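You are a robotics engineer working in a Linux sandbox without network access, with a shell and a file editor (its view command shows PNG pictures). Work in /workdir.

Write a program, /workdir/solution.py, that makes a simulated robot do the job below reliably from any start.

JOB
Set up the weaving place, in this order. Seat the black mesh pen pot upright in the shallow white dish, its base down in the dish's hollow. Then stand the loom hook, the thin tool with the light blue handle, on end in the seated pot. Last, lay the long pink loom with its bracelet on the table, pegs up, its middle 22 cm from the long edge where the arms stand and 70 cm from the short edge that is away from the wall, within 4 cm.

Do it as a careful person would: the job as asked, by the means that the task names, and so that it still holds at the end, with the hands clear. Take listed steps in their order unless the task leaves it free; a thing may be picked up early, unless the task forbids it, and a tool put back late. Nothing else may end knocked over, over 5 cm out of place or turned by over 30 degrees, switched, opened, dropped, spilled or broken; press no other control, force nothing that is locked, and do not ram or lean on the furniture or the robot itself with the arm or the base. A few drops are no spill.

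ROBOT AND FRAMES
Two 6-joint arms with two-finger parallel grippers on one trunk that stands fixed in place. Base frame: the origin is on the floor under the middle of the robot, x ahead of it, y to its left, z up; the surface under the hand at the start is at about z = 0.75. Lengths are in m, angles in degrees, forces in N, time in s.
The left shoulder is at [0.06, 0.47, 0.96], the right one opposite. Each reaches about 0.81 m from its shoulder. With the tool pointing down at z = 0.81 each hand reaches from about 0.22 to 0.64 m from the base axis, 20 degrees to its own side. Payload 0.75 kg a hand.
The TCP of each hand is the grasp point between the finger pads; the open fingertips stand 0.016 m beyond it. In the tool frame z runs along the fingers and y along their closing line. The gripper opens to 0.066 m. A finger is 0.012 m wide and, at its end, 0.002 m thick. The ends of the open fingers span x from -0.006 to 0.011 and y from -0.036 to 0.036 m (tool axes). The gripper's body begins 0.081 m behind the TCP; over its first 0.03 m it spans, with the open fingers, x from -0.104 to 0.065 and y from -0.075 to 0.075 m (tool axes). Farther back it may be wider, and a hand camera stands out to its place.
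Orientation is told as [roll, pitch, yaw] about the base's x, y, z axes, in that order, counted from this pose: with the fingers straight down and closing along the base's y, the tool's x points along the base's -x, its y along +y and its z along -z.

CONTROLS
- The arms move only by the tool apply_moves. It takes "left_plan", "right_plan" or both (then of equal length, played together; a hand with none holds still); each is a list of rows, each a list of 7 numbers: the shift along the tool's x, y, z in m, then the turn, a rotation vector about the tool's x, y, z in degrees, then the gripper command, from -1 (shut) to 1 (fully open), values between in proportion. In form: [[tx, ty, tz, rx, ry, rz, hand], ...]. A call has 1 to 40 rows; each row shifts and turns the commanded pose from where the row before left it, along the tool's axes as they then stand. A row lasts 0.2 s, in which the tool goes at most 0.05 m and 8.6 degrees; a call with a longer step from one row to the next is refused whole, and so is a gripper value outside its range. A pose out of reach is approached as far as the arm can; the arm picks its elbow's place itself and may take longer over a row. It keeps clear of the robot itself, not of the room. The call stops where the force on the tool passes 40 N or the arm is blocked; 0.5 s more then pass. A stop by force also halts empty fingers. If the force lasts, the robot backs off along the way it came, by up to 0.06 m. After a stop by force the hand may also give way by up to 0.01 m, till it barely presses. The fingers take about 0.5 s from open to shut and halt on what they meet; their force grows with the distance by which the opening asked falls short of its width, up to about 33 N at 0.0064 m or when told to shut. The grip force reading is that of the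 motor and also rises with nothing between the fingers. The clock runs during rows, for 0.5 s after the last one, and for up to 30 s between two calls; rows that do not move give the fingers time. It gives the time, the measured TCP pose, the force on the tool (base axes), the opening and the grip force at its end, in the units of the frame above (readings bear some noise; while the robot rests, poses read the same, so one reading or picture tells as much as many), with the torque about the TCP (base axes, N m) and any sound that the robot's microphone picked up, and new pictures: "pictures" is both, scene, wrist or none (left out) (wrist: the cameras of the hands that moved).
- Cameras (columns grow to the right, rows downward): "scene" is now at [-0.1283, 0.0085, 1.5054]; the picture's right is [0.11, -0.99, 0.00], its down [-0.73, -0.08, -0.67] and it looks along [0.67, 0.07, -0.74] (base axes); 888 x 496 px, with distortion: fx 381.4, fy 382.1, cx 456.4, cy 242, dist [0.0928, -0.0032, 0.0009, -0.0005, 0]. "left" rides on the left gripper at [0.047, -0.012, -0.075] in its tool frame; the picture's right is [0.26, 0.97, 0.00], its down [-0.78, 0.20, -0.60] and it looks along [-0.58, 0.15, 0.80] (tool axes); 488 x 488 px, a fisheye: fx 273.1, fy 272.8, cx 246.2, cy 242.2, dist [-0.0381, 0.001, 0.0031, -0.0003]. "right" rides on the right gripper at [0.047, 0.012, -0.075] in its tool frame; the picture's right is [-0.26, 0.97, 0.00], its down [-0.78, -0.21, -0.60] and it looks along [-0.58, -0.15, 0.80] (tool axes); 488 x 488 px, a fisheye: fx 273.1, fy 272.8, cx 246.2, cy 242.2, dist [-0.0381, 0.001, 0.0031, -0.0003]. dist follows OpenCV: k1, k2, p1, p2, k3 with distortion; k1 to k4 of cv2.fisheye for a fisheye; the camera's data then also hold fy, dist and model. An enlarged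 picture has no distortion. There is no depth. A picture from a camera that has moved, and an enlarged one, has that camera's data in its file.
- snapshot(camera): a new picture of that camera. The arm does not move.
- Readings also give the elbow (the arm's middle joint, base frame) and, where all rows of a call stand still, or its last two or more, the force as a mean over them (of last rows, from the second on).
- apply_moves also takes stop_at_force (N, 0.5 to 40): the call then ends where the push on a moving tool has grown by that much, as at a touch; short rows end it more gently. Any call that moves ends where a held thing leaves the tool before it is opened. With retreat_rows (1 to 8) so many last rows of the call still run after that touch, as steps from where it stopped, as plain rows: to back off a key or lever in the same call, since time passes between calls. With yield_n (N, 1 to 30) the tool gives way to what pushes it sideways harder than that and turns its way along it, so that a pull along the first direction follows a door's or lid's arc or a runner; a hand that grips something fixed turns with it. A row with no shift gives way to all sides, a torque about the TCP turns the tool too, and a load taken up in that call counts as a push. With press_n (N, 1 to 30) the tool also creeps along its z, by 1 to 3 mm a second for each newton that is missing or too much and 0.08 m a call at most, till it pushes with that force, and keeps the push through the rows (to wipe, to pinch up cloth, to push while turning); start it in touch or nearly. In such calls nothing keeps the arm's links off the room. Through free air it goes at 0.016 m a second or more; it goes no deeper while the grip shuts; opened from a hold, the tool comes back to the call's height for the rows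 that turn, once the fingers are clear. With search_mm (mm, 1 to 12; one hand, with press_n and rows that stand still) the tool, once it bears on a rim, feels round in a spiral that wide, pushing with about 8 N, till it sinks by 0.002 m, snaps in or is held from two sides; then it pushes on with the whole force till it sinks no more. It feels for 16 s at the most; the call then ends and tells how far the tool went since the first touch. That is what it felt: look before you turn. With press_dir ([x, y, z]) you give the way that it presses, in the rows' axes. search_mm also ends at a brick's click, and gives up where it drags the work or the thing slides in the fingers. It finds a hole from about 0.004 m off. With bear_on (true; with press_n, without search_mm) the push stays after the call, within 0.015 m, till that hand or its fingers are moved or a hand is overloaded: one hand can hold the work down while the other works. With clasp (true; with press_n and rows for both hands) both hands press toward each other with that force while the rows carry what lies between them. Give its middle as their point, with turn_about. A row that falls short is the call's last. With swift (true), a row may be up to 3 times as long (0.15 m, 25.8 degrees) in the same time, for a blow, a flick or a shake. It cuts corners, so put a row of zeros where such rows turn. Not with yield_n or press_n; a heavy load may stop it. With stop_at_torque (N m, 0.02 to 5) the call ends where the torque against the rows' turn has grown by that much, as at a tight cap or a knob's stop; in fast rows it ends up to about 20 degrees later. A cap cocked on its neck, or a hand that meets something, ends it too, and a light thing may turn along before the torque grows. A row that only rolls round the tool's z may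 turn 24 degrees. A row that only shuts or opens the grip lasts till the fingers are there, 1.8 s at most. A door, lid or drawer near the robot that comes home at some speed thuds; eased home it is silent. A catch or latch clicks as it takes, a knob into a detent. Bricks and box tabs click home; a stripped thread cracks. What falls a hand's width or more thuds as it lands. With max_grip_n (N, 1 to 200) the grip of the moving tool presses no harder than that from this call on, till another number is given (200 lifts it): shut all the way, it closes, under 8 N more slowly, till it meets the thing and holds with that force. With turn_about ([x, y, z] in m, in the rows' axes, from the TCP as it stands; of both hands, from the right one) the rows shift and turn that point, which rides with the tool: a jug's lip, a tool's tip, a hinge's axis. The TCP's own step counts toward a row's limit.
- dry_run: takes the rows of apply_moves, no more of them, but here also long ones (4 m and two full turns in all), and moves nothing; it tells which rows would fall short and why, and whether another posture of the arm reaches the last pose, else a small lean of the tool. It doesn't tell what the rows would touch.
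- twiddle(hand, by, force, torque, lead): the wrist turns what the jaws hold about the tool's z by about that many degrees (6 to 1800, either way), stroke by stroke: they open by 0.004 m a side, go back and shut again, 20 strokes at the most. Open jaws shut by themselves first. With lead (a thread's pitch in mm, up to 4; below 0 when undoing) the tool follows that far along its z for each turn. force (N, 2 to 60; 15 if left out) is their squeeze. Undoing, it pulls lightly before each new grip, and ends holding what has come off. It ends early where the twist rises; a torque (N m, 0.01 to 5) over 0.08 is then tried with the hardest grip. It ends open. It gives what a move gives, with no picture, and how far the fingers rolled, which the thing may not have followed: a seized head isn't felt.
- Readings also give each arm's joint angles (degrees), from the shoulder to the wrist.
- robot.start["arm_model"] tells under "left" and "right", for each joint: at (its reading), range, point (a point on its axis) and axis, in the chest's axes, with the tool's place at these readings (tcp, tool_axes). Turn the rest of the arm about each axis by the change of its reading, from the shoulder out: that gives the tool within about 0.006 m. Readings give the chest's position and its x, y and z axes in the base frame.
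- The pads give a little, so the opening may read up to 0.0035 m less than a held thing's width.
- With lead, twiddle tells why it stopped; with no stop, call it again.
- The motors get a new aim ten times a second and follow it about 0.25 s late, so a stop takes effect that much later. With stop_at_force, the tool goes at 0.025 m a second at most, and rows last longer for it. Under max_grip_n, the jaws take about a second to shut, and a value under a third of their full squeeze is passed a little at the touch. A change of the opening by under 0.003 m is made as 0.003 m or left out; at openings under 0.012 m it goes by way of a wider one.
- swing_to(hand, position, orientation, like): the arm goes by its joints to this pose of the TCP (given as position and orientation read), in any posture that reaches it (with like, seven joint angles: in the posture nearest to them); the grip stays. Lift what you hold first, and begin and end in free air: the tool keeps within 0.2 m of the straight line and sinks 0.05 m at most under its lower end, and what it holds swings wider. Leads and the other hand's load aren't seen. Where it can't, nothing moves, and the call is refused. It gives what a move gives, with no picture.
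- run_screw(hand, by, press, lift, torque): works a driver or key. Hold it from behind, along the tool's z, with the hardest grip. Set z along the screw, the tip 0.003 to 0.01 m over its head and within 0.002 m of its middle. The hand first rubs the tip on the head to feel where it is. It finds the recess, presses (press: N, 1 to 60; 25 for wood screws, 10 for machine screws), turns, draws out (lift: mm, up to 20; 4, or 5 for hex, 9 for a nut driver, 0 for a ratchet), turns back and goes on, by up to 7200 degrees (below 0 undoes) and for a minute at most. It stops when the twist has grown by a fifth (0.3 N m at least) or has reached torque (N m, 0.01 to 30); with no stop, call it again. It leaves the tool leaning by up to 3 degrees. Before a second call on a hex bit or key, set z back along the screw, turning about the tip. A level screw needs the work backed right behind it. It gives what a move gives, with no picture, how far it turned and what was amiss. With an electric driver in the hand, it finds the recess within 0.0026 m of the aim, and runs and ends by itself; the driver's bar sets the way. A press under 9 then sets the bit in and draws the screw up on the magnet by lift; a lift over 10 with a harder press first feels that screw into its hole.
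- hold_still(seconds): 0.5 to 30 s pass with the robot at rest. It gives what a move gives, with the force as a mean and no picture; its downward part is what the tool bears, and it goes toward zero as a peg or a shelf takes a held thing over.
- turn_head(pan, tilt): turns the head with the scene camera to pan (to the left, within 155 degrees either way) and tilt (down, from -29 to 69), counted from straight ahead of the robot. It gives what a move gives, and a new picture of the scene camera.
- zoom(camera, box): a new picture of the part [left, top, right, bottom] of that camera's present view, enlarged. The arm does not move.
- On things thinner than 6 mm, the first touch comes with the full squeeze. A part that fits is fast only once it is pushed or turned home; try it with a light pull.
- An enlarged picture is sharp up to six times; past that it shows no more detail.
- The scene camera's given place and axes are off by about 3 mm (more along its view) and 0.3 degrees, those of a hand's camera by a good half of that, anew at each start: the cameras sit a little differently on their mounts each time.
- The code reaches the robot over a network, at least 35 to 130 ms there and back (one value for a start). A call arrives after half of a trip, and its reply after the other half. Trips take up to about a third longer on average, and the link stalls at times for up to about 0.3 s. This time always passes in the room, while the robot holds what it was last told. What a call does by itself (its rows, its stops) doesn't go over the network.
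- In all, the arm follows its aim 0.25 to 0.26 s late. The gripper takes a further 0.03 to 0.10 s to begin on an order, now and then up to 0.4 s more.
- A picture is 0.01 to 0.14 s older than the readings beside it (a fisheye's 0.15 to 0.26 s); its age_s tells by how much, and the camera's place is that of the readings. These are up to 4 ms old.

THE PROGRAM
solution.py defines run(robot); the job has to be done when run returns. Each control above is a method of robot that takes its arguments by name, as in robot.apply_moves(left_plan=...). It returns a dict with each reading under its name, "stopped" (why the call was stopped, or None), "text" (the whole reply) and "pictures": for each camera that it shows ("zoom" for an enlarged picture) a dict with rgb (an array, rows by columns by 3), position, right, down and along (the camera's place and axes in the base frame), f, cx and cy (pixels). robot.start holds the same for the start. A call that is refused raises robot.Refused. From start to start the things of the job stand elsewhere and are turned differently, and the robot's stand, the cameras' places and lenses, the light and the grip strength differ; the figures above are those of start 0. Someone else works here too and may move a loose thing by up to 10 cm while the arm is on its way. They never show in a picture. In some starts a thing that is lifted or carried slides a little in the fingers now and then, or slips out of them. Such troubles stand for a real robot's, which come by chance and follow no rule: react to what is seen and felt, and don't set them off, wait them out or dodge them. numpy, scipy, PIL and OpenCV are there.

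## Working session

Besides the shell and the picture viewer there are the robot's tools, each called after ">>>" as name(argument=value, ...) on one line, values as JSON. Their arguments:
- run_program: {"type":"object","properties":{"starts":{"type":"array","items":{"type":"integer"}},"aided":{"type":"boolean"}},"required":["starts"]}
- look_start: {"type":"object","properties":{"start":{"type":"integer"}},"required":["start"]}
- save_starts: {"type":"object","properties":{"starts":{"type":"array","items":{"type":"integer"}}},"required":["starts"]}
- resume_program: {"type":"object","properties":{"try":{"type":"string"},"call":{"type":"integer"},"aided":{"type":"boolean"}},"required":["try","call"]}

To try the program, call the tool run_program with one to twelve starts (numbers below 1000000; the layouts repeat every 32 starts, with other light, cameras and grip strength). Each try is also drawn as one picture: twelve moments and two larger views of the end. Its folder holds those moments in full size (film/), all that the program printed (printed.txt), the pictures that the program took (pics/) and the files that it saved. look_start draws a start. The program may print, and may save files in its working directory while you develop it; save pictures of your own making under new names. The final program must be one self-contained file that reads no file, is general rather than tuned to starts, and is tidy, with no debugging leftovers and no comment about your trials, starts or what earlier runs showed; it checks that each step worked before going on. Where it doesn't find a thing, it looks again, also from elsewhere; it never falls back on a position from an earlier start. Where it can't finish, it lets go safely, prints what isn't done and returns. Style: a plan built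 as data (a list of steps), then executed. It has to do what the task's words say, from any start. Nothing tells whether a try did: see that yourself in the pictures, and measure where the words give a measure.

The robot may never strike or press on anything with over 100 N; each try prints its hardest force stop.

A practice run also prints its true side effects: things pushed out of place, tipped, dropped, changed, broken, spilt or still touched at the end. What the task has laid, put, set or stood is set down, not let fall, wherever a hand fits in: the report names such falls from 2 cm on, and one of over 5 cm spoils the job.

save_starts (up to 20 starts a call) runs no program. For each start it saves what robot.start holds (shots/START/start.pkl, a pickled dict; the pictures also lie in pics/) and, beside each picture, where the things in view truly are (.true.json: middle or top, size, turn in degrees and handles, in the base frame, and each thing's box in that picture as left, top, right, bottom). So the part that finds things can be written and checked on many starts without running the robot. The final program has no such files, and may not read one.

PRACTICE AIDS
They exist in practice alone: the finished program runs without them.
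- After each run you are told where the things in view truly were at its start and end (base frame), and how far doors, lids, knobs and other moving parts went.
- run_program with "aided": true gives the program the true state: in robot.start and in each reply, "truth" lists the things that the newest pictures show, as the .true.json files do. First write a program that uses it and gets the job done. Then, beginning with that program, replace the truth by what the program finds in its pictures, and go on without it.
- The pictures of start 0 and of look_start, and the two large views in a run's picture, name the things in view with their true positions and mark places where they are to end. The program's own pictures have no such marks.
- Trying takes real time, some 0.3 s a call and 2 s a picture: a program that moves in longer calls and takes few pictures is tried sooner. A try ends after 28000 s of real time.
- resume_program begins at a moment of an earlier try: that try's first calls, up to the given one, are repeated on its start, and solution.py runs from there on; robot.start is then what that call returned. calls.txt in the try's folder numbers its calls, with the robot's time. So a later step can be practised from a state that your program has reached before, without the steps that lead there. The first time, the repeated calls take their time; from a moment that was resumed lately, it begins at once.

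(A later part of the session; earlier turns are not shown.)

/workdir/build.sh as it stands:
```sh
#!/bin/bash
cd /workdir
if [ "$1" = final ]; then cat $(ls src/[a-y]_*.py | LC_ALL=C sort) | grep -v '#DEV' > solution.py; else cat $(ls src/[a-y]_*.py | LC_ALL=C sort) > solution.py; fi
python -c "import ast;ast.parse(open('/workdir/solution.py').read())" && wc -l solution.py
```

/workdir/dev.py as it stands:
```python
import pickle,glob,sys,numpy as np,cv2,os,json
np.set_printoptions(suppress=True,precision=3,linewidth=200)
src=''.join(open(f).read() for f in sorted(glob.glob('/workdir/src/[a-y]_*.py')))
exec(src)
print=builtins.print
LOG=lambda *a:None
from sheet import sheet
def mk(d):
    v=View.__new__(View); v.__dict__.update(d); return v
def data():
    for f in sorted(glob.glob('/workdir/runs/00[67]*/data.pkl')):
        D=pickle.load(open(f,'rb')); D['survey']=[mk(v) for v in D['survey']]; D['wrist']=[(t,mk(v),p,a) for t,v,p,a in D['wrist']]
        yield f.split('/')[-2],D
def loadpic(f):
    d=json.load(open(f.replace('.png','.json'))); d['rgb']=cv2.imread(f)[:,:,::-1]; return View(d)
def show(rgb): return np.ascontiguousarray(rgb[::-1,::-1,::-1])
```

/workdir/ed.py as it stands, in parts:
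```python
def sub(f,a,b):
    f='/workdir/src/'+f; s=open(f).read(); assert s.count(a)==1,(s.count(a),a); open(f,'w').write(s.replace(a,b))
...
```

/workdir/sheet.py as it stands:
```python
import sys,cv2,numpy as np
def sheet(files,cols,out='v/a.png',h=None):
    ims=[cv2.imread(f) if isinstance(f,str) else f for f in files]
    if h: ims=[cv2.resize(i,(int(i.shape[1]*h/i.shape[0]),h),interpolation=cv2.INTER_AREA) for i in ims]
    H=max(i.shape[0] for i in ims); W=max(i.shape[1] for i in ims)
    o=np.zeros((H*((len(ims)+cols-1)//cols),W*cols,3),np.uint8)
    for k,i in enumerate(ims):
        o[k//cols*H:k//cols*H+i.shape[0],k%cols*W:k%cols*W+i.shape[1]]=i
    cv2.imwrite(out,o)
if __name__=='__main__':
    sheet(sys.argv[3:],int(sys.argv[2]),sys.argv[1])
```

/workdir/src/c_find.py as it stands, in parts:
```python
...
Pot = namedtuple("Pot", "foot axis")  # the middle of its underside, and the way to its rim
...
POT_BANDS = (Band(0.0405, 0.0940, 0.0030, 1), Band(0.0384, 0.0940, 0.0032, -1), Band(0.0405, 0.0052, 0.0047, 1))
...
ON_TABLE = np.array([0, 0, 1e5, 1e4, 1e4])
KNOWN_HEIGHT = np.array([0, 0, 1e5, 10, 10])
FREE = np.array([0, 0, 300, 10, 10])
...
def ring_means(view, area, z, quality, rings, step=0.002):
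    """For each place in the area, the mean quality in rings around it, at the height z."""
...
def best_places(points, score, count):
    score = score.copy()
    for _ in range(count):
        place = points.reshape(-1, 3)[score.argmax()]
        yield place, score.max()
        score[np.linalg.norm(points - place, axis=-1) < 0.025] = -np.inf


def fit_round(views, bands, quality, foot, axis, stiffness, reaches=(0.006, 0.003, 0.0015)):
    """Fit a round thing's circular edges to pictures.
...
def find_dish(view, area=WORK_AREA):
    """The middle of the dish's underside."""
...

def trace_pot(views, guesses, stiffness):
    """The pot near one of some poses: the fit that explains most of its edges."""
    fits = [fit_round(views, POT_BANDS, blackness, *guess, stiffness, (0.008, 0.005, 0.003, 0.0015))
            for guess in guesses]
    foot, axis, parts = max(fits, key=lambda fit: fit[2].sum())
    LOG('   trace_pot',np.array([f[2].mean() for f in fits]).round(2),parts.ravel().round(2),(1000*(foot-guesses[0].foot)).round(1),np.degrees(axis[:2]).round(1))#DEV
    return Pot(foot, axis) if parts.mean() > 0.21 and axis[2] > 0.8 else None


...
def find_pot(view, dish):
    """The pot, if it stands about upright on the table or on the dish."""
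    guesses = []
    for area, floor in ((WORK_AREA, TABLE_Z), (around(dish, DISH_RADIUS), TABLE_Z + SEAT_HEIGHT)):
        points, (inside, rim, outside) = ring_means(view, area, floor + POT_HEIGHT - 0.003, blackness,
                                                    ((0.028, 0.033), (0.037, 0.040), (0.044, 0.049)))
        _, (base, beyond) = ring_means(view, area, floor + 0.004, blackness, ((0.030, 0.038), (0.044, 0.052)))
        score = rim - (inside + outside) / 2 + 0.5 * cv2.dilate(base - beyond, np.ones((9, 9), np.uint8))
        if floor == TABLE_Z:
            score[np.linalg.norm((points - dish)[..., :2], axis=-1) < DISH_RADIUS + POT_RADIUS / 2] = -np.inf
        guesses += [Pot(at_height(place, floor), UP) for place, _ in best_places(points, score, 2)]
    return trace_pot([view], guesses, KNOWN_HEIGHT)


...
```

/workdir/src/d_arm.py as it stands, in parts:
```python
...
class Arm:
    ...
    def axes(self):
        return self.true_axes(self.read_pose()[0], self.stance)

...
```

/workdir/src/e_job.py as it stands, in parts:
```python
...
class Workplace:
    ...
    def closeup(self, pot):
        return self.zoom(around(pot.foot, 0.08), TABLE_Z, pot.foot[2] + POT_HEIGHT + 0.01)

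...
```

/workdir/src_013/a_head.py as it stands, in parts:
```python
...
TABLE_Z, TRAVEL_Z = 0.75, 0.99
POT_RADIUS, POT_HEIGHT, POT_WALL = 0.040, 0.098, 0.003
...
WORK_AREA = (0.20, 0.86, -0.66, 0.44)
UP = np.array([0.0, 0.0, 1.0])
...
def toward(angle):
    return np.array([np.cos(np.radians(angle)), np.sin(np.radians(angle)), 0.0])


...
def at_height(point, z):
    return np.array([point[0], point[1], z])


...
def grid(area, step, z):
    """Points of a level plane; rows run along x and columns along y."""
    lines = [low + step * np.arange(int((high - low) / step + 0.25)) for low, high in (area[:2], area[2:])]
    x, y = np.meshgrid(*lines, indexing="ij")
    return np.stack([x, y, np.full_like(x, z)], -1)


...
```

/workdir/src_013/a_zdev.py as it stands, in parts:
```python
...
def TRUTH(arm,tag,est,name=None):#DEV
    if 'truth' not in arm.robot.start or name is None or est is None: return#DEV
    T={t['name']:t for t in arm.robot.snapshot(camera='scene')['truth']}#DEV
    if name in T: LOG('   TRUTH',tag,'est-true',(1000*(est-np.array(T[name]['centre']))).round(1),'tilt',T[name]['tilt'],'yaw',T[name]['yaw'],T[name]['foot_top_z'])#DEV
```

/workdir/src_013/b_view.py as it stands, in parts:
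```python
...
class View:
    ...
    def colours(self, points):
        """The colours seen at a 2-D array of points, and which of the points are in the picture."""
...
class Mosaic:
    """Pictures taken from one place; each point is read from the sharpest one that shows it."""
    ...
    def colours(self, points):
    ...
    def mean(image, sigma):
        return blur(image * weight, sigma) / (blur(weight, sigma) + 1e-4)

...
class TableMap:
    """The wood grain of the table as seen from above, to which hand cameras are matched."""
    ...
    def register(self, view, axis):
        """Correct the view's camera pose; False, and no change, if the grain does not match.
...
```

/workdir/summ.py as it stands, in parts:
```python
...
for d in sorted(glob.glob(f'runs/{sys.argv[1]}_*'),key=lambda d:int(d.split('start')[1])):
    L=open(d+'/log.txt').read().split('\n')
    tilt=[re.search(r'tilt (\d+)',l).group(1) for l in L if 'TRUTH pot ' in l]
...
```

View /workdir/v/a.png

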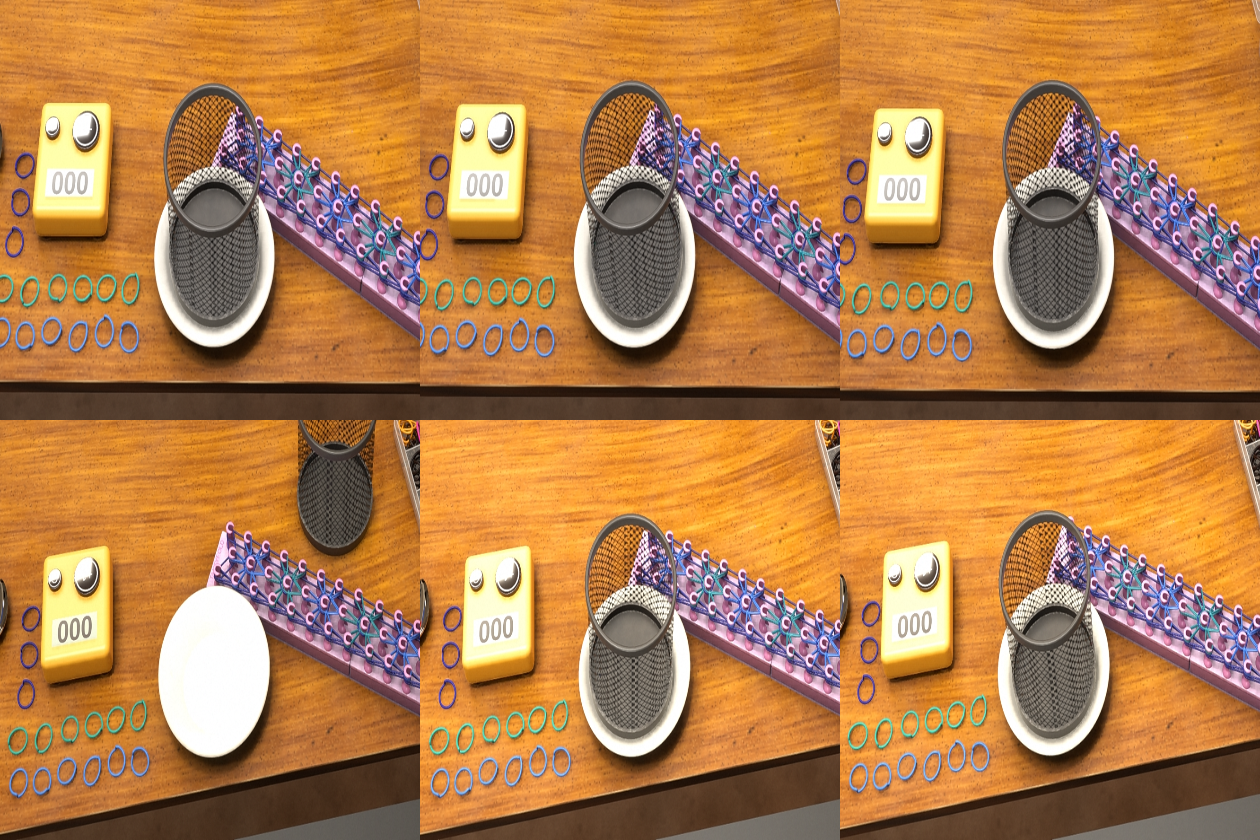

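```bash
cd /workdir && ls runs/018_start105/pics/*.png | head -48 | xargs -n1 basename | tr '\n' ' ' && cat > t31.py <<'E'
exec(open('dev.py').read())
import sys
run=sys.argv[1]
fs=sorted(glob.glob(f'{run}/pics/*.png'))
names=[os.path.basename(f) for f in fs]
for i,n in enumerate(names):
    if n.endswith('scene.png') and i+5<len(names) and all(names[i+k].endswith('zoom.png') for k in range(1,6)):
        m=Mosaic([loadpic(fs[i+k]) for k in range(0,5)])
        dish=find_dish(m); pot=find_pot(m,dish)
        print(n,dish,pot)
E
echo; python t31.py runs/018_start105
```

```text
000_left.png 000_right.png 000_scene.png 003_scene.png 005_scene.png 006_zoom.png 007_zoom.png 008_zoom.png 009_zoom.png 010_zoom.png 013_right.png 015_right.png 016_zoom.png 019_right.png 020_zoom.png 025_scene.png 027_scene.png 028_zoom.png 029_zoom.png 030_zoom.png 031_zoom.png 032_zoom.png 035_right.png 037_right.png 038_zoom.png 043_scene.png 045_scene.png 046_zoom.png 047_zoom.png 048_zoom.png 049_zoom.png 050_zoom.png 053_right.png 055_right.png 056_zoom.png 059_right.png 060_zoom.png 067_right.png 068_zoom.png 072_right.png 073_zoom.png 076_right.png 077_zoom.png 088_scene.png 090_scene.png 091_zoom.png 092_zoom.png 093_zoom.png 
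005_scene.png [0.359 0.021 0.75 ] Pot(foot=array([ 0.563, -0.086,  0.75 ]), axis=array([ 0.005, -0.   ,  1.   ]))
027_scene.png [0.358 0.021 0.75 ] Pot(foot=array([ 0.58 , -0.032,  0.75 ]), axis=array([ 0.106, -0.086,  0.991]))
045_scene.png [0.359 0.021 0.75 ] Pot(foot=array([ 0.574, -0.035,  0.75 ]), axis=array([-0.005,  0.002,  1.   ]))
090_scene.png [0.361 0.023 0.75 ] Pot(foot=array([0.36 , 0.025, 0.765]), axis=array([-0.017, -0.036,  0.999]))
142_scene.png [0.361 0.024 0.75 ] Pot(foot=array([0.36 , 0.025, 0.765]), axis=array([-0.018, -0.035,  0.999]))
178_scene.png [0.361 0.023 0.75 ] Pot(foot=array([0.36 , 0.025, 0.765]), axis=array([-0.005, -0.027,  1.   ]))
```

```bash
cd /workdir && cat > t32.py <<'E'
exec(open('dev.py').read())
p='runs/018_start105/pics/'
ims=[]
for first in (27,45):
    m=Mosaic([loadpic(p+f'{first:03d}_scene.png')]+[loadpic(p+f'{first+k:03d}_zoom.png') for k in range(1,5)])
    pts=grid((0.5,0.76,-0.16,0.10),0.0006,0.75)
    ims.append(show(m.colours(pts)[0]))
    dish=find_dish(m)
    for g in ([0.574,-0.035,0.75],[0.58,-0.032,0.75]):
        for st in (KNOWN_HEIGHT,ON_TABLE):
            print(first,fit_round([m],POT_BANDS,blackness,np.array(g),UP,st,(0.008,0.005,0.003,0.0015)))
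ims+= [cv2.imread(p+n) for n in ('037_right.png','038_zoom.png','055_right.png','056_zoom.png')]
sheet(ims,3,h=430)
E
python t32.py
```

```text
27 (array([ 0.572, -0.034,  0.75 ]), array([ 0.   , -0.007,  1.   ]), array([[0.5  , 0.347, 0.333]]))
27 (array([ 0.572, -0.035,  0.75 ]), array([ 0., -0.,  1.]), array([[0.444, 0.347, 0.389]]))
27 (array([ 0.577, -0.037,  0.75 ]), array([ 0.127, -0.019,  0.992]), array([[0.278, 0.167, 0.542]]))
27 (array([ 0.572, -0.035,  0.75 ]), array([ 0., -0.,  1.]), array([[0.472, 0.375, 0.375]]))
45 (array([ 0.574, -0.035,  0.75 ]), array([-0.005,  0.002,  1.   ]), array([[0.458, 0.417, 0.375]]))
45 (array([ 0.574, -0.035,  0.75 ]), array([-0., -0.,  1.]), array([[0.486, 0.431, 0.389]]))
45 (array([ 0.574, -0.035,  0.75 ]), array([-0.003, -0.006,  1.   ]), array([[0.458, 0.389, 0.417]]))
45 (array([ 0.574, -0.035,  0.75 ]), array([-0., -0.,  1.]), array([[0.472, 0.403, 0.403]]))
```

View /workdir/v/a.png

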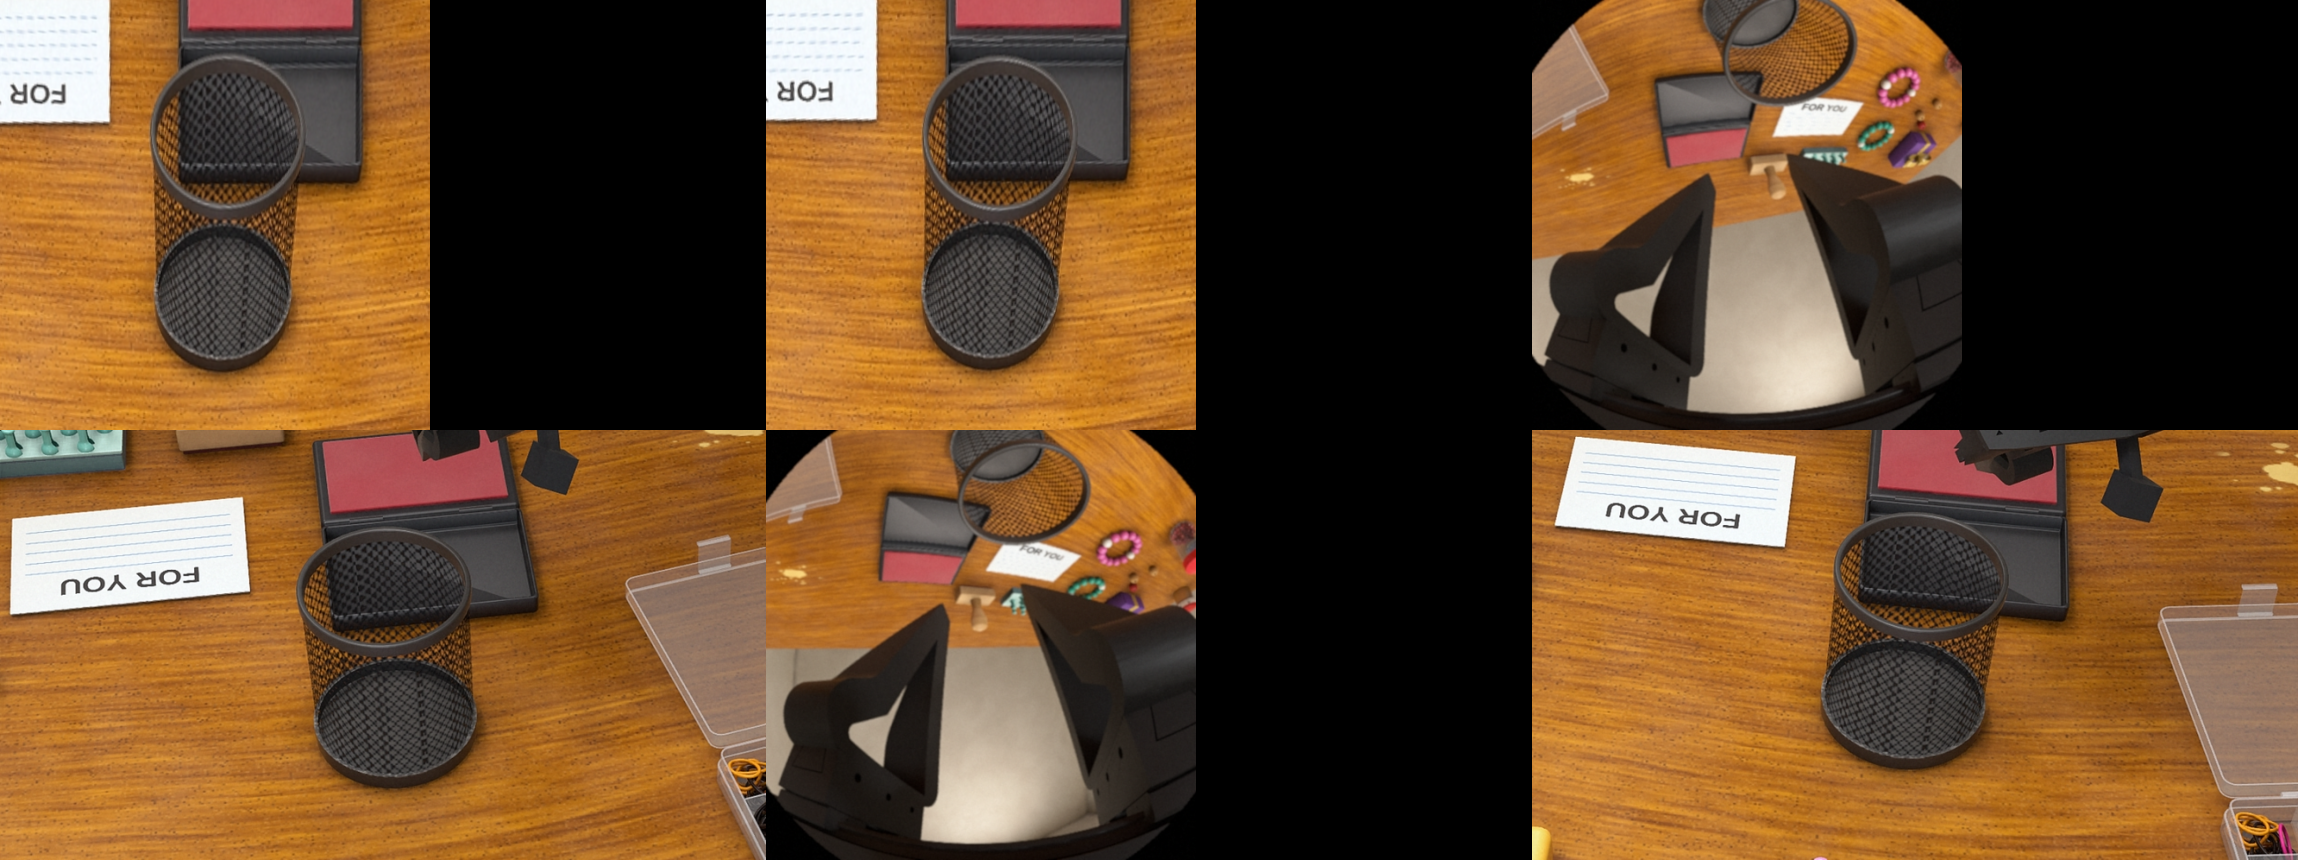

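```bash
cd /workdir && cat ed.py && nproc && cat > t33.py <<'E'
exec(open('dev.py').read())
import sys, multiprocessing as mp
cv2.setNumThreads(1)
def surveys(run):
    fs=sorted(glob.glob(f'{run}/pics/*.png')); names=[os.path.basename(f) for f in fs]
    for i,n in enumerate(names):
        if n.endswith('scene.png') and i+5<len(names) and all(names[i+k].endswith('zoom.png') for k in range(1,6)):
            yield fs[i:i+5]
def one(fs):
    m=Mosaic([loadpic(f) for f in fs]); dish=find_dish(m)
    if dish is None: return fs[0],None,None
    return fs[0],dish,find_pot(m,dish)
if __name__=='__main__':
    jobs=[s for r in sorted(glob.glob('runs/01[5-9]_*')+glob.glob('runs/02*')) for s in list(surveys(r))[:3]]
    with mp.Pool(os.cpu_count()) as P: R=P.map(one,jobs)
    pickle.dump([(f,d,None if p is None else tuple(p)) for f,d,p in R],open(sys.argv[1],'wb'))
    L=[]
    for f,d,p in R:
        if p is None: print(f,'none'); continue
        lean=np.degrees(np.arccos(min(1,p.axis[2])))
        if p.foot[2]<0.755:
            L.append(lean)
            if lean>2: print(f,p,lean)
    print(len(R),len(L),np.percentile(L,[50,90,100]))
E
time OMP_NUM_THREADS=1 python t33.py old.pkl
python - <<'E'
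from ed import *
sub('src/c_find.py','''    return trace_pot([view], guesses, KNOWN_HEIGHT)
''','''    upright = trace_pot([view], guesses, UPRIGHT)
    return trace_pot([view], guesses + [upright] if upright else guesses, KNOWN_HEIGHT)
''')
E
sed -i 's/ON_TABLE/UPRIGHT/g' src/*.py; time OMP_NUM_THREADS=1 python t33.py new.pkl
```

```text
def sub(f,a,b):
    f='/workdir/src/'+f; s=open(f).read(); assert s.count(a)==1,(s.count(a),a); open(f,'w').write(s.replace(a,b))
def between(f,a,b,new):
    f='/workdir/src/'+f; s=open(f).read(); assert s.count(a)==1,(s.count(a),a); i=s.index(a); j=s.index(b,i); open(f,'w').write(s[:i]+new+s[j:])
2
runs/015_start15/pics/005_scene.png none
runs/015_start29/pics/027_scene.png Pot(foot=array([ 0.584, -0.043,  0.75 ]), axis=array([ 0.078, -0.017,  0.997])) 4.611272362061562
runs/018_start105/pics/027_scene.png Pot(foot=array([ 0.58 , -0.032,  0.75 ]), axis=array([ 0.106, -0.086,  0.991])) 7.828076246582282
runs/018_start111/pics/027_scene.png Pot(foot=array([ 0.584, -0.074,  0.75 ]), axis=array([ 0.074, -0.007,  0.997])) 4.287388573423258
108 46 [0.817 1.144 7.828]
runs/015_start15/pics/005_scene.png none
runs/015_start29/pics/027_scene.png Pot(foot=array([ 0.584, -0.043,  0.75 ]), axis=array([ 0.078, -0.017,  0.997])) 4.611272362061562
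runs/018_start105/pics/027_scene.png Pot(foot=array([ 0.58 , -0.032,  0.75 ]), axis=array([ 0.106, -0.086,  0.991])) 7.828076246582282
runs/018_start111/pics/027_scene.png Pot(foot=array([ 0.584, -0.074,  0.75 ]), axis=array([ 0.074, -0.007,  0.997])) 4.287388573423258
108 46 [0.817 1.144 7.828]
real	2m17.353s
user	4m3.031s
sys	0m12.865s
Traceback (most recent call last):
  File "<stdin>", line 2, in <module>
  File "/workdir/ed.py", line 2, in sub
    f='/workdir/src/'+f; s=open(f).read(); assert s.count(a)==1,(s.count(a),a); open(f,'w').write(s.replace(a,b))
                           ~~~~^^^
FileNotFoundError: [Errno 2] No such file or directory: '/workdir/src/src/c_find.py'

real	2m18.422s
user	4m4.298s
sys	0m14.213s
```

```bash
cd /workdir && python - <<'E'
from ed import *
sub('c_find.py','''    return trace_pot([view], guesses, KNOWN_HEIGHT)
''','''    upright = trace_pot([view], guesses, UPRIGHT)
    return trace_pot([view], guesses + [upright] if upright else guesses, KNOWN_HEIGHT)
''')
E
OMP_NUM_THREADS=1 python t33.py new.pkl; cat runs/015_start15/printed.txt | head; cat > t34.py <<'E'
exec(open('dev.py').read())
ims=[]
for p,first in (('runs/015_start15/pics/',5),('runs/015_start29/pics/',27),('runs/018_start111/pics/',27)):
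    m=Mosaic([loadpic(p+f'{first:03d}_scene.png')]+[loadpic(p+f'{first+k:03d}_zoom.png') for k in range(1,5)])
    pts=grid((0.45,0.86,-0.2,0.25),0.001,0.75)
    ims.append(show(m.colours(pts)[0]))
    print(find_dish(m))
sheet(ims,3,h=430)
E
python t34.py
```

```text
runs/015_start15/pics/005_scene.png none
runs/018_start105/pics/027_scene.png Pot(foot=array([ 0.577, -0.037,  0.75 ]), axis=array([ 0.126, -0.044,  0.991])) 7.655521185023142
runs/018_start111/pics/027_scene.png Pot(foot=array([ 0.584, -0.074,  0.75 ]), axis=array([ 0.075, -0.006,  0.997])) 4.333933249305644
108 46 [0.776 1.109 7.656]
[0.364 0.026 0.75 ]
[0.359 0.025 0.75 ]
[0.36  0.026 0.75 ]
```

View /workdir/v/a.png

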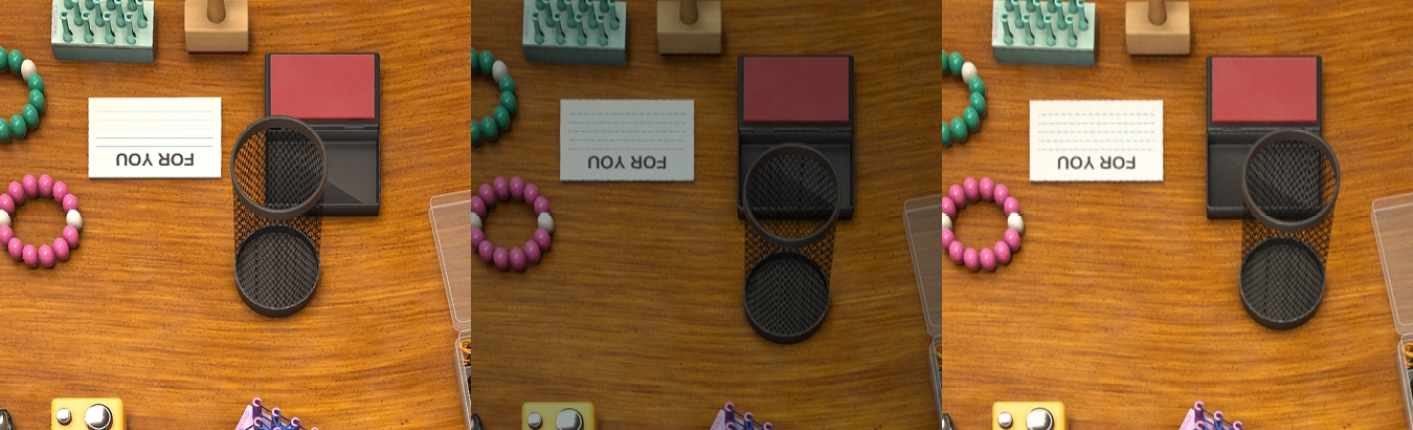

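```bash
cd /workdir && cat > t35.py <<'E'
exec(open('dev.py').read())
for p,first in (('runs/015_start15/pics/',5),('runs/015_start29/pics/',27),('runs/018_start111/pics/',27),('runs/018_start105/pics/',27)):
    m=Mosaic([loadpic(p+f'{first:03d}_scene.png')]+[loadpic(p+f'{first+k:03d}_zoom.png') for k in range(1,5)])
    floor=TABLE_Z;area=WORK_AREA;view=m
    points, (inside, rim, outside) = ring_means(view, area, floor + POT_HEIGHT - 0.003, blackness,((0.028, 0.033), (0.037, 0.040), (0.044, 0.049)))
    _, (base, beyond) = ring_means(view, area, floor + 0.004, blackness, ((0.030, 0.038), (0.044, 0.052)))
    print(p)
    for name,score in (('old',rim - (inside + outside) / 2 + 0.5 * cv2.dilate(base - beyond, np.ones((9, 9), np.uint8))),('sum',rim - (inside + outside) / 2+base-beyond),('base',base-beyond)):
        for place,s in best_places(points,score,3):
            f,a,parts=fit_round([m],POT_BANDS,blackness,at_height(place,floor),UP,UPRIGHT,(0.008,0.005,0.003,0.0015))
            f2,a2,parts2=fit_round([m],POT_BANDS,blackness,f,UP,KNOWN_HEIGHT,(0.008,0.005,0.003,0.0015))
            print(' ',name,place[:2],round(float(s),2),f[:2],parts.round(2),round(parts.mean(),2),a2[:2],round(parts2.mean(),2))
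E
python t35.py
```

```text
runs/015_start15/pics/
  old [0.754 0.238] 0.35 [0.761 0.248] [[0.   0.   0.25]] 0.08 [0.082 0.072] 0.11
  old [0.772 0.256] 0.33 [0.767 0.247] [[0.   0.   0.25]] 0.08 [0.096 0.064] 0.12
  old [ 0.594 -0.014] 0.32 [ 0.594 -0.016] [[0.42 0.42 0.32]] 0.38 [-0.002 -0.014] 0.46
  sum [0.762 0.246] 0.71 [0.761 0.248] [[0.   0.   0.24]] 0.08 [0.084 0.062] 0.11
  sum [0.592 0.416] 0.62 [0.594 0.412] [[0.   0.   0.35]] 0.12 [ 0.067 -0.07 ] 0.17
  sum [ 0.602 -0.016] 0.5 [ 0.594 -0.016] [[0.42 0.42 0.32]] 0.38 [-0.001 -0.014] 0.46
  base [0.762 0.246] 0.71 [0.761 0.248] [[0.   0.   0.24]] 0.08 [0.084 0.062] 0.11
  base [0.592 0.416] 0.62 [0.594 0.412] [[0.   0.   0.35]] 0.12 [ 0.067 -0.07 ] 0.17
  base [ 0.6   -0.016] 0.55 [ 0.594 -0.016] [[0.42 0.43 0.31]] 0.38 [-0.002 -0.014] 0.44
runs/015_start29/pics/
  old [ 0.59  -0.046] 0.46 [ 0.591 -0.044] [[0.18 0.18 0.06]] 0.14 [ 0.074 -0.001] 0.21
  old [ 0.57  -0.062] 0.36 [ 0.569 -0.053] [[0.31 0.17 0.47]] 0.31 [0.002 0.031] 0.34
  old [0.752 0.236] 0.35 [0.763 0.247] [[0.   0.   0.29]] 0.1 [0.103 0.042] 0.12
  sum [0.76  0.244] 0.69 [0.764 0.247] [[0.   0.   0.31]] 0.1 [0.099 0.043] 0.12
  sum [0.59  0.418] 0.61 [0.591 0.415] [[0.   0.   0.36]] 0.12 [ 0.062 -0.063] 0.17
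  sum [ 0.57  -0.048] 0.53 [ 0.569 -0.051] [[0.33 0.25 0.4 ]] 0.33 [0.002 0.032] 0.31
  base [0.76  0.244] 0.69 [0.764 0.247] [[0.   0.   0.31]] 0.1 [0.099 0.043] 0.12
  base [ 0.576 -0.052] 0.62 [ 0.569 -0.051] [[0.35 0.28 0.38]] 0.33 [0.001 0.037] 0.3
  base [0.59  0.418] 0.61 [0.591 0.415] [[0.   0.   0.36]] 0.12 [ 0.062 -0.063] 0.17
runs/018_start111/pics/
  old [ 0.592 -0.074] 0.38 [ 0.594 -0.076] [[0.31 0.29 0.53]] 0.38 [ 0.075 -0.005] 0.34
  old [0.75  0.238] 0.33 [0.764 0.249] [[0.   0.   0.26]] 0.09 [0.094 0.058] 0.12
  old [0.768 0.256] 0.32 [0.764 0.249] [[0.   0.   0.25]] 0.08 [0.088 0.065] 0.11
  sum [0.758 0.246] 0.66 [0.764 0.249] [[0.   0.   0.24]] 0.08 [0.093 0.06 ] 0.11
  sum [ 0.59  -0.076] 0.65 [ 0.585 -0.074] [[0.33 0.18 0.38]] 0.3 [ 0.074 -0.008] 0.34
  sum [0.588 0.418] 0.59 [0.586 0.422] [[0.   0.   0.35]] 0.12 [-0.039  0.102] 0.16
  base [0.758 0.246] 0.66 [0.764 0.249] [[0.   0.   0.24]] 0.08 [0.093 0.06 ] 0.11
  base [0.588 0.418] 0.59 [0.586 0.422] [[0.   0.   0.35]] 0.12 [-0.039  0.102] 0.16
  base [ 0.588 -0.076] 0.57 [ 0.585 -0.074] [[0.33 0.17 0.42]] 0.31 [ 0.074 -0.007] 0.33
runs/018_start105/pics/
  old [ 0.588 -0.036] 0.42 [ 0.584 -0.035] [[0.15 0.32 0.56]] 0.34 [ 0.126 -0.044] 0.33
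  old [0.75  0.232] 0.34 [0.761 0.243] [[0.   0.   0.25]] 0.08 [0.078 0.049] 0.1
  old [0.766 0.252] 0.32 [0.761 0.243] [[0.   0.   0.25]] 0.08 [0.075 0.048] 0.11
  sum [0.758 0.24 ] 0.67 [0.761 0.243] [[0.   0.   0.28]] 0.09 [0.077 0.049] 0.11
  sum [0.586 0.412] 0.59 [0.588 0.409] [[0.   0.   0.36]] 0.12 [ 0.063 -0.075] 0.17
  sum [ 0.586 -0.036] 0.55 [ 0.585 -0.035] [[0.15 0.33 0.54]] 0.34 [ 0.125 -0.042] 0.34
  base [0.758 0.24 ] 0.67 [0.761 0.243] [[0.   0.   0.28]] 0.09 [0.077 0.049] 0.11
  base [ 0.58  -0.034] 0.61 [ 0.572 -0.035] [[0.46 0.36 0.38]] 0.4 [-0.001  0.003] 0.38
  base [0.586 0.412] 0.59 [0.588 0.409] [[0.   0.   0.36]] 0.12 [ 0.063 -0.075] 0.17
```

```bash
cd /workdir && grep -n "def trace_pot" -A12 src/c_find.py && grep -n "def trace(view" -A6 src/e_job.py && python - <<'E'
from ed import *
sub('c_find.py','''    upright = trace_pot([view], guesses, UPRIGHT)
    return trace_pot([view], guesses + [upright] if upright else guesses, KNOWN_HEIGHT)
''','''    return trace_pot([view], guesses, UPRIGHT, KNOWN_HEIGHT)
''')
sub('c_find.py','best_places(points, score, 2)]','best_places(points, score, 4 if floor == TABLE_Z else 2)]')
sub('c_find.py','def trace_pot(views, guesses, stiffness):','def trace_pot(views, guesses, *stiffnesses):')
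sub('c_find.py','''            for guess in guesses]
    foot''','''            for guess in guesses for stiffness in stiffnesses]
    foot''')
E
cat > t36.py <<'E'
exec(open('dev.py').read())
for p,first in (('runs/015_start29/pics/',27),('runs/018_start111/pics/',27),('runs/018_start105/pics/',27)):
    m=Mosaic([loadpic(p+f'{first:03d}_scene.png')]+[loadpic(p+f'{first+k:03d}_zoom.png') for k in range(1,5)])
    pot=find_pot(m,find_dish(m)); T=TableMap(m)
    f=glob.glob(p+'037_*.png')[0]; v=loadpic(f); z=loadpic(p+'038_zoom.png')
    print(p,pot,T.register(v,v.axes[:,2]))
    for dx in (-0.016,-0.008,0,0.008,0.016):
        f,a,parts=fit_round([z,v],POT_BANDS,blackness,pot.foot+[dx,0,0],pot.axis,FREE,(0.008,0.005,0.003,0.0015))
        print('  ',dx,f,a,parts.mean().round(2))
E
python t36.py
```

```text
126:def trace_pot(views, guesses, stiffness):
127-    """The pot near one of some poses: the fit that explains most of its edges."""
128-    fits = [fit_round(views, POT_BANDS, blackness, *guess, stiffness, (0.008, 0.005, 0.003, 0.0015))
129-            for guess in guesses]
130-    foot, axis, parts = max(fits, key=lambda fit: fit[2].sum())
131-    LOG('   trace_pot',np.array([f[2].mean() for f in fits]).round(2),parts.ravel().round(2),(1000*(foot-guesses[0].foot)).round(1),np.degrees(axis[:2]).round(1))#DEV
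132-    return Pot(foot, axis) if parts.mean() > 0.21 and axis[2] > 0.8 else None
133-
134-
135-def likeliest_pots(views, feet, axes):
136-    """Of many poses, the two in which rim and floor are darkest against what lies beside them."""
137-    angles, east = np.radians(np.arange(0, 360, 12))[:, None], unit(np.cross([0.1, 1, 0], axes))
138-    out, score = np.cos(angles) * east[:, None] + np.sin(angles) * np.cross(axes, east)[:, None], 0
124:    def trace(view, pot):
125-        return trace_pot([place.closeup(pot), view] if view.matched else [view], [pot], FREE)
126-
127-    def foot_to(point):
128-        """The pose that holds the pot at a point, as upright as the arm's reach allows."""
129-        inward = toward(heading(arm.shoulder - point))
130-        for lean in np.radians(np.arange(0, 30, 2)):Traceback (most recent call last):
  File "/workdir/t36.py", line 5, in <module>
    f=glob.glob(p+'037_*.png')[0]; v=loadpic(f); z=loadpic(p+'038_zoom.png')
      ~~~~~~~~~~~~~~~~~~~~~~~~^^^
IndexError: list index out of range
```

```bash
cd /workdir && cat > t36.py <<'E'
exec(open('dev.py').read())
for p in ('runs/015_start29/pics/','runs/018_start111/pics/','runs/018_start105/pics/'):
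    first=27
    m=Mosaic([loadpic(p+f'{first:03d}_scene.png')]+[loadpic(p+f'{first+k:03d}_zoom.png') for k in range(1,5)])
    pot=find_pot(m,find_dish(m)); T=TableMap(m)
    fs=[f for f in sorted(glob.glob(p+'*.png')) if int(os.path.basename(f)[:3])>33]
    i=next(i for i,f in enumerate(fs) if 'zoom' in fs[i+1] and 'zoom' not in f and 'scene' not in f)
    v=loadpic(fs[i]); z=loadpic(fs[i+1])
    print(fs[i],pot,T.register(v,v.axes[:,2]))
    for dx in (-0.016,-0.008,0,0.008,0.016):
        f,a,parts=fit_round([z,v],POT_BANDS,blackness,pot.foot+[dx,0,0],pot.axis,FREE,(0.008,0.005,0.003,0.0015))
        print('  ',dx,f,a,parts.mean().round(2))
E
python t36.py
```

```text
runs/015_start29/pics/048_right.png Pot(foot=array([ 0.569, -0.053,  0.75 ]), axis=array([-0., -0.,  1.])) True
   -0.016 [ 0.569 -0.053  0.75 ] [0.013 0.008 1.   ] 0.39
   -0.008 [ 0.569 -0.053  0.75 ] [0.012 0.006 1.   ] 0.41
   0 [ 0.569 -0.053  0.75 ] [0.012 0.008 1.   ] 0.41
   0.008 [ 0.569 -0.053  0.75 ] [0.012 0.008 1.   ] 0.41
   0.016 [ 0.573 -0.053  0.752] [0.152 0.067 0.986] 0.23
runs/018_start111/pics/037_right.png Pot(foot=array([ 0.594, -0.076,  0.75 ]), axis=array([-0., -0.,  1.])) True
   -0.016 [ 0.583 -0.076  0.749] [0.01  0.013 1.   ] 0.34
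   -0.008 [ 0.583 -0.076  0.749] [0.012 0.012 1.   ] 0.33
   0 [ 0.584 -0.075  0.749] [0.075 0.019 0.997] 0.3
   0.008 [ 0.593 -0.076  0.75 ] [-0.001  0.005  1.   ] 0.22
   0.016 [ 0.599 -0.077  0.744] [0.012 0.031 0.999] 0.19
runs/018_start105/pics/037_right.png Pot(foot=array([ 0.584, -0.035,  0.75 ]), axis=array([0., 0., 1.])) True
   -0.016 [ 0.573 -0.036  0.75 ] [0.011 0.014 1.   ] 0.39
   -0.008 [ 0.573 -0.036  0.75 ] [0.011 0.015 1.   ] 0.39
   0 [ 0.573 -0.036  0.75 ] [0.011 0.014 1.   ] 0.38
   0.008 [ 0.574 -0.038  0.753] [ 0.12  -0.003  0.993] 0.22
   0.016 [ 0.585 -0.035  0.745] [ 0.099 -0.014  0.995] 0.21
```

```bash
cd /workdir && python - <<'E'
from ed import *
sub('e_job.py','''        return trace_pot([place.closeup(pot), view] if view.matched else [view], [pot], FREE)
''','''        guesses = [Pot(pot.foot + shift * toward(0), pot.axis) for shift in (0, -0.008, 0.008)]
        return trace_pot([place.closeup(pot), view] if view.matched else [view], guesses, FREE)
''')
E
time OMP_NUM_THREADS=1 python t33.py new.pkl; python - <<'E'
import pickle,numpy as np
a=pickle.load(open('/workdir/old.pkl','rb'));b=pickle.load(open('/workdir/new.pkl','rb'))
for (f,d,p),(g,e,q) in zip(a,b):
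    if p is None or q is None: print(f,p,q); continue
    if np.linalg.norm(p[0]-q[0])>0.002 or np.linalg.norm(p[1]-q[1])>0.03: print(f,np.round(p,3).tolist(),np.round(q,3).tolist())
E
```

```text
108 47 [0.42  1.037 1.294]
runs/015_start15/pics/005_scene.png None (array([ 0.59387951, -0.01432924,  0.74999996]), array([-0.00210564, -0.01454672,  0.99989197]))
runs/015_start29/pics/027_scene.png [[0.584, -0.043, 0.75], [0.078, -0.017, 0.997]] [[0.569, -0.053, 0.75], [-0.0, -0.0, 1.0]]
runs/016_start11/pics/112_scene.png [[0.365, 0.023, 0.765], [0.013, 0.03, 0.999]] [[0.366, 0.025, 0.765], [-0.0, 0.0, 1.0]]
runs/016_start13/pics/076_scene.png [[0.352, 0.027, 0.765], [0.014, 0.0, 1.0]] [[0.355, 0.026, 0.765], [-0.0, -0.0, 1.0]]
runs/016_start16/pics/113_scene.png [[0.364, 0.025, 0.765], [-0.035, -0.0, 0.999]] [[0.363, 0.026, 0.765], [-0.0, 0.0, 1.0]]
runs/016_start23/pics/053_scene.png [[0.308, 0.026, 0.765], [0.012, -0.002, 1.0]] [[0.31, 0.026, 0.765], [-0.0, -0.0, 1.0]]
runs/018_start105/pics/027_scene.png [[0.58, -0.032, 0.75], [0.106, -0.086, 0.991]] [[0.584, -0.035, 0.75], [0.0, 0.0, 1.0]]
runs/018_start111/pics/027_scene.png [[0.584, -0.074, 0.75], [0.074, -0.007, 0.997]] [[0.594, -0.076, 0.75], [-0.0, -0.0, 1.0]]
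real	4m8.475s
user	7m39.026s
sys	0m14.561s
```

```bash
cd /workdir && for f in runs/01[0-7]_*/log.txt; do grep -H "Trouble" $f; done | sed 's/^runs\///; s/\/log.txt//' | cut -c1-150 | grep -v "pot is no longer"; echo; for f in runs/01[0-7]_*/log.txt; do grep -H "Trouble" $f; done | grep -c "pot is no longer"; ls -d runs/01[0-7]_* | wc -l
```

```text
012_start0:Trouble: the hook does not hang in the fingers as it should
012_start1:Trouble: the hook does not hang in the fingers as it should
012_start1:Trouble: the right arm stopped: stopped in row 13 (right hand): the held thing left the tool; the commanded pose is now the measured one
012_start1:Trouble: the right arm stopped: stopped in row 5 (right hand): the held thing left the tool; the commanded pose is now the measured one
012_start10:Trouble: the hook does not hang in the fingers as it should
012_start10:Trouble: the hook does not hang in the fingers as it should
012_start10:Trouble: the hook does not hang in the fingers as it should
012_start10:Trouble: the hook does not hang in the fingers as it should
012_start10:Trouble: the hook does not hang in the fingers as it should
012_start10:Trouble: the hook does not hang in the fingers as it should
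012_start10:Trouble: the hook does not hang in the fingers as it should
012_start10:Trouble: the hook does not hang in the fingers as it should
012_start10:Trouble: the hook does not hang in the fingers as it should
012_start10:Trouble: the hook does not hang in the fingers as it should
012_start10:Trouble: the hook does not hang in the fingers as it should
012_start6:Trouble: the hook does not hang in the fingers as it should
012_start6:Trouble: the right arm stopped: stopped in row 5 (right hand): the held thing left the tool; the commanded pose is now the measured one
012_start6:Trouble: the hook does not hang in the fingers as it should
012_start6:Trouble: the hook does not hang in the fingers as it should
012_start6:Trouble: the hook does not hang in the fingers as it should
012_start6:Trouble: the right arm stopped: out of reach
012_start6:Trouble: the hook is not to be seen
012_start6:Trouble: the hook is not to be seen
012_start6:Trouble: the hook is not to be seen
012_start6:Trouble: the hook is not to be seen
012_start7:Trouble: the hook does not hang in the fingers as it should
012_start7:Trouble: the hook does not hang in the fingers as it should
012_start7:Trouble: the hook does not hang in the fingers as it should
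012_start7:Trouble: the hook does not hang in the fingers as it should
012_start7:Trouble: the hook does not hang in the fingers as it should
012_start7:Trouble: the hook does not hang in the fingers as it should
012_start7:Trouble: the right arm stopped: stopped in row 6 (right hand): the held thing left the tool; the commanded pose is now the measured one
012_start7:Trouble: the hook does not hang in the fingers as it should
012_start7:Trouble: the right arm stopped: stopped in row 8 (right hand): the held thing left the tool; the commanded pose is now the measured one
012_start7:Trouble: the hook does not hang in the fingers as it should
012_start8:Trouble: the pot does not hang in the fingers as it should
012_start8:Trouble: the pot does not hang in the fingers as it should
012_start8:Trouble: the hook does not hang in the fingers as it should
012_start8:Trouble: the hook does not hang in the fingers as it should
013_start1:Trouble: the hook does not hang in the fingers as it should
013_start1:Trouble: the hook does not hang in the fingers as it should
013_start1:Trouble: the hook does not hang in the fingers as it should
013_start1:Trouble: the hook does not hang in the fingers as it should
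013_start1:Trouble: the hook does not hang in the fingers as it should
013_start1:Trouble: the hook does not hang in the fingers as it should
013_start1:Trouble: the hook does not hang in the fingers as it should
013_start1:Trouble: the hook does not hang in the fingers as it should
013_start1:Trouble: the hook does not hang in the fingers as it should
013_start10:Trouble: the pot does not hang in the fingers as it should
013_start10:Trouble: the hand camera does not recognise the table
013_start10:Trouble: the hand camera does not recognise the table
013_start10:Trouble: the hand camera does not recognise the table
013_start10:Trouble: the hand camera does not recognise the table
013_start10:Trouble: the hand camera does not recognise the table
013_start10:Trouble: the hand camera does not recognise the table
013_start10:Trouble: the hand camera does not recognise the table
013_start10:Trouble: the hand camera does not recognise the table
013_start10:Trouble: the hand camera does not recognise the table
013_start10:Trouble: the hand camera does not recognise the table
013_start6:Trouble: the hook does not hang in the fingers as it should
013_start6:Trouble: the hook does not hang in the fingers as it should
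013_start6:Trouble: the hook does not hang in the fingers as it should
013_start6:Trouble: the hook is no longer where it was
013_start6:Trouble: the hook does not hang in the fingers as it should
013_start6:Trouble: the hook does not hang in the fingers as it should
013_start6:Trouble: the hook does not hang in the fingers as it should
013_start6:Trouble: the hook does not hang in the fingers as it should
013_start6:Trouble: the hook does not hang in the fingers as it should
013_start6:Trouble: the hook does not hang in the fingers as it should
013_start6:Trouble: the hook does not hang in the fingers as it should
015_start1:Trouble: the right arm stopped: stopped in row 5 (right hand): the held thing left the tool; the commanded pose is now the measured one
015_start25:Trouble: the right arm stopped: stopped in row 4 (right hand): the held thing left the tool; the commanded pose is now the measured one
015_start25:Trouble: the fingers missed the hook
015_start25:Trouble: the right arm stopped: stopped in row 3 (right hand): the held thing left the tool; the commanded pose is now the measured one
015_start6:Trouble: the right arm stopped: stopped in row 4 (right hand): the held thing left the tool; the commanded pose is now the measured one
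015_start6:Trouble: the right arm stopped: stopped in row 4 (right hand): the held thing left the tool; the commanded pose is now the measured one
016_start18:Trouble: the right arm stopped: stopped in row 4 (right hand): the held thing left the tool; the commanded pose is now the measured one

9
36
```

```bash
cd /workdir && cat > lint.py <<'E'
import ast,re,collections
s=open('solution.py').read(); t=ast.parse(s)
for i,l in enumerate(s.split('\n'),1):
    if len(l)>120: print('long',i,len(l))
    if re.search(r'DEV|LOG|truth|TRUTH|open\(|debug',l): print('left',i,l)
loads=collections.Counter(n.id for n in ast.walk(t) if isinstance(n,ast.Name) and isinstance(n.ctx,ast.Load))
attrs=collections.Counter(n.attr for n in ast.walk(t) if isinstance(n,ast.Attribute) and isinstance(n.ctx,ast.Load))
for n in ast.walk(t):
    if isinstance(n,(ast.FunctionDef,ast.ClassDef)) and not loads[n.name] and not attrs[n.name] and not n.name.startswith('__'): print('unused def',n.name)
    if isinstance(n,ast.Attribute) and isinstance(n.ctx,ast.Store) and not attrs[n.attr]: print('unused attr',n.attr)
    if isinstance(n,ast.Name) and isinstance(n.ctx,ast.Store) and not loads[n.id] and not attrs[n.id] and n.id!='_': print('unused name',n.id,n.lineno)
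    if isinstance(n,ast.FunctionDef):
        used={m.id for m in ast.walk(n) if isinstance(m,ast.Name) and isinstance(m.ctx,ast.Load)}
        for a in n.args.args:
            if a.arg not in used and a.arg!='self': print('unused arg',n.name,a.arg)
        for m in ast.walk(n):
            if isinstance(m,ast.Name) and isinstance(m.ctx,ast.Store) and m.id not in used and m.id!='_': print('unused local',n.name,m.id)
    if isinstance(n,(ast.Import,ast.ImportFrom)):
        for a in n.names:
            if not loads[a.asname or a.name]: print('unused import',a.name)
E
./build.sh final && python lint.py; grep -n "clearance\|def let_go\|def zoom" solution.py
```

```text
1174 solution.py
long 413 126
long 881 121
unused name LOOM_HEIGHT 20
851:    def zoom(self, area, low, high):
902:    def let_go(self, arm, clearance=0.012):
904:        arm.set_opening(arm.opening + 2 * clearance)
```

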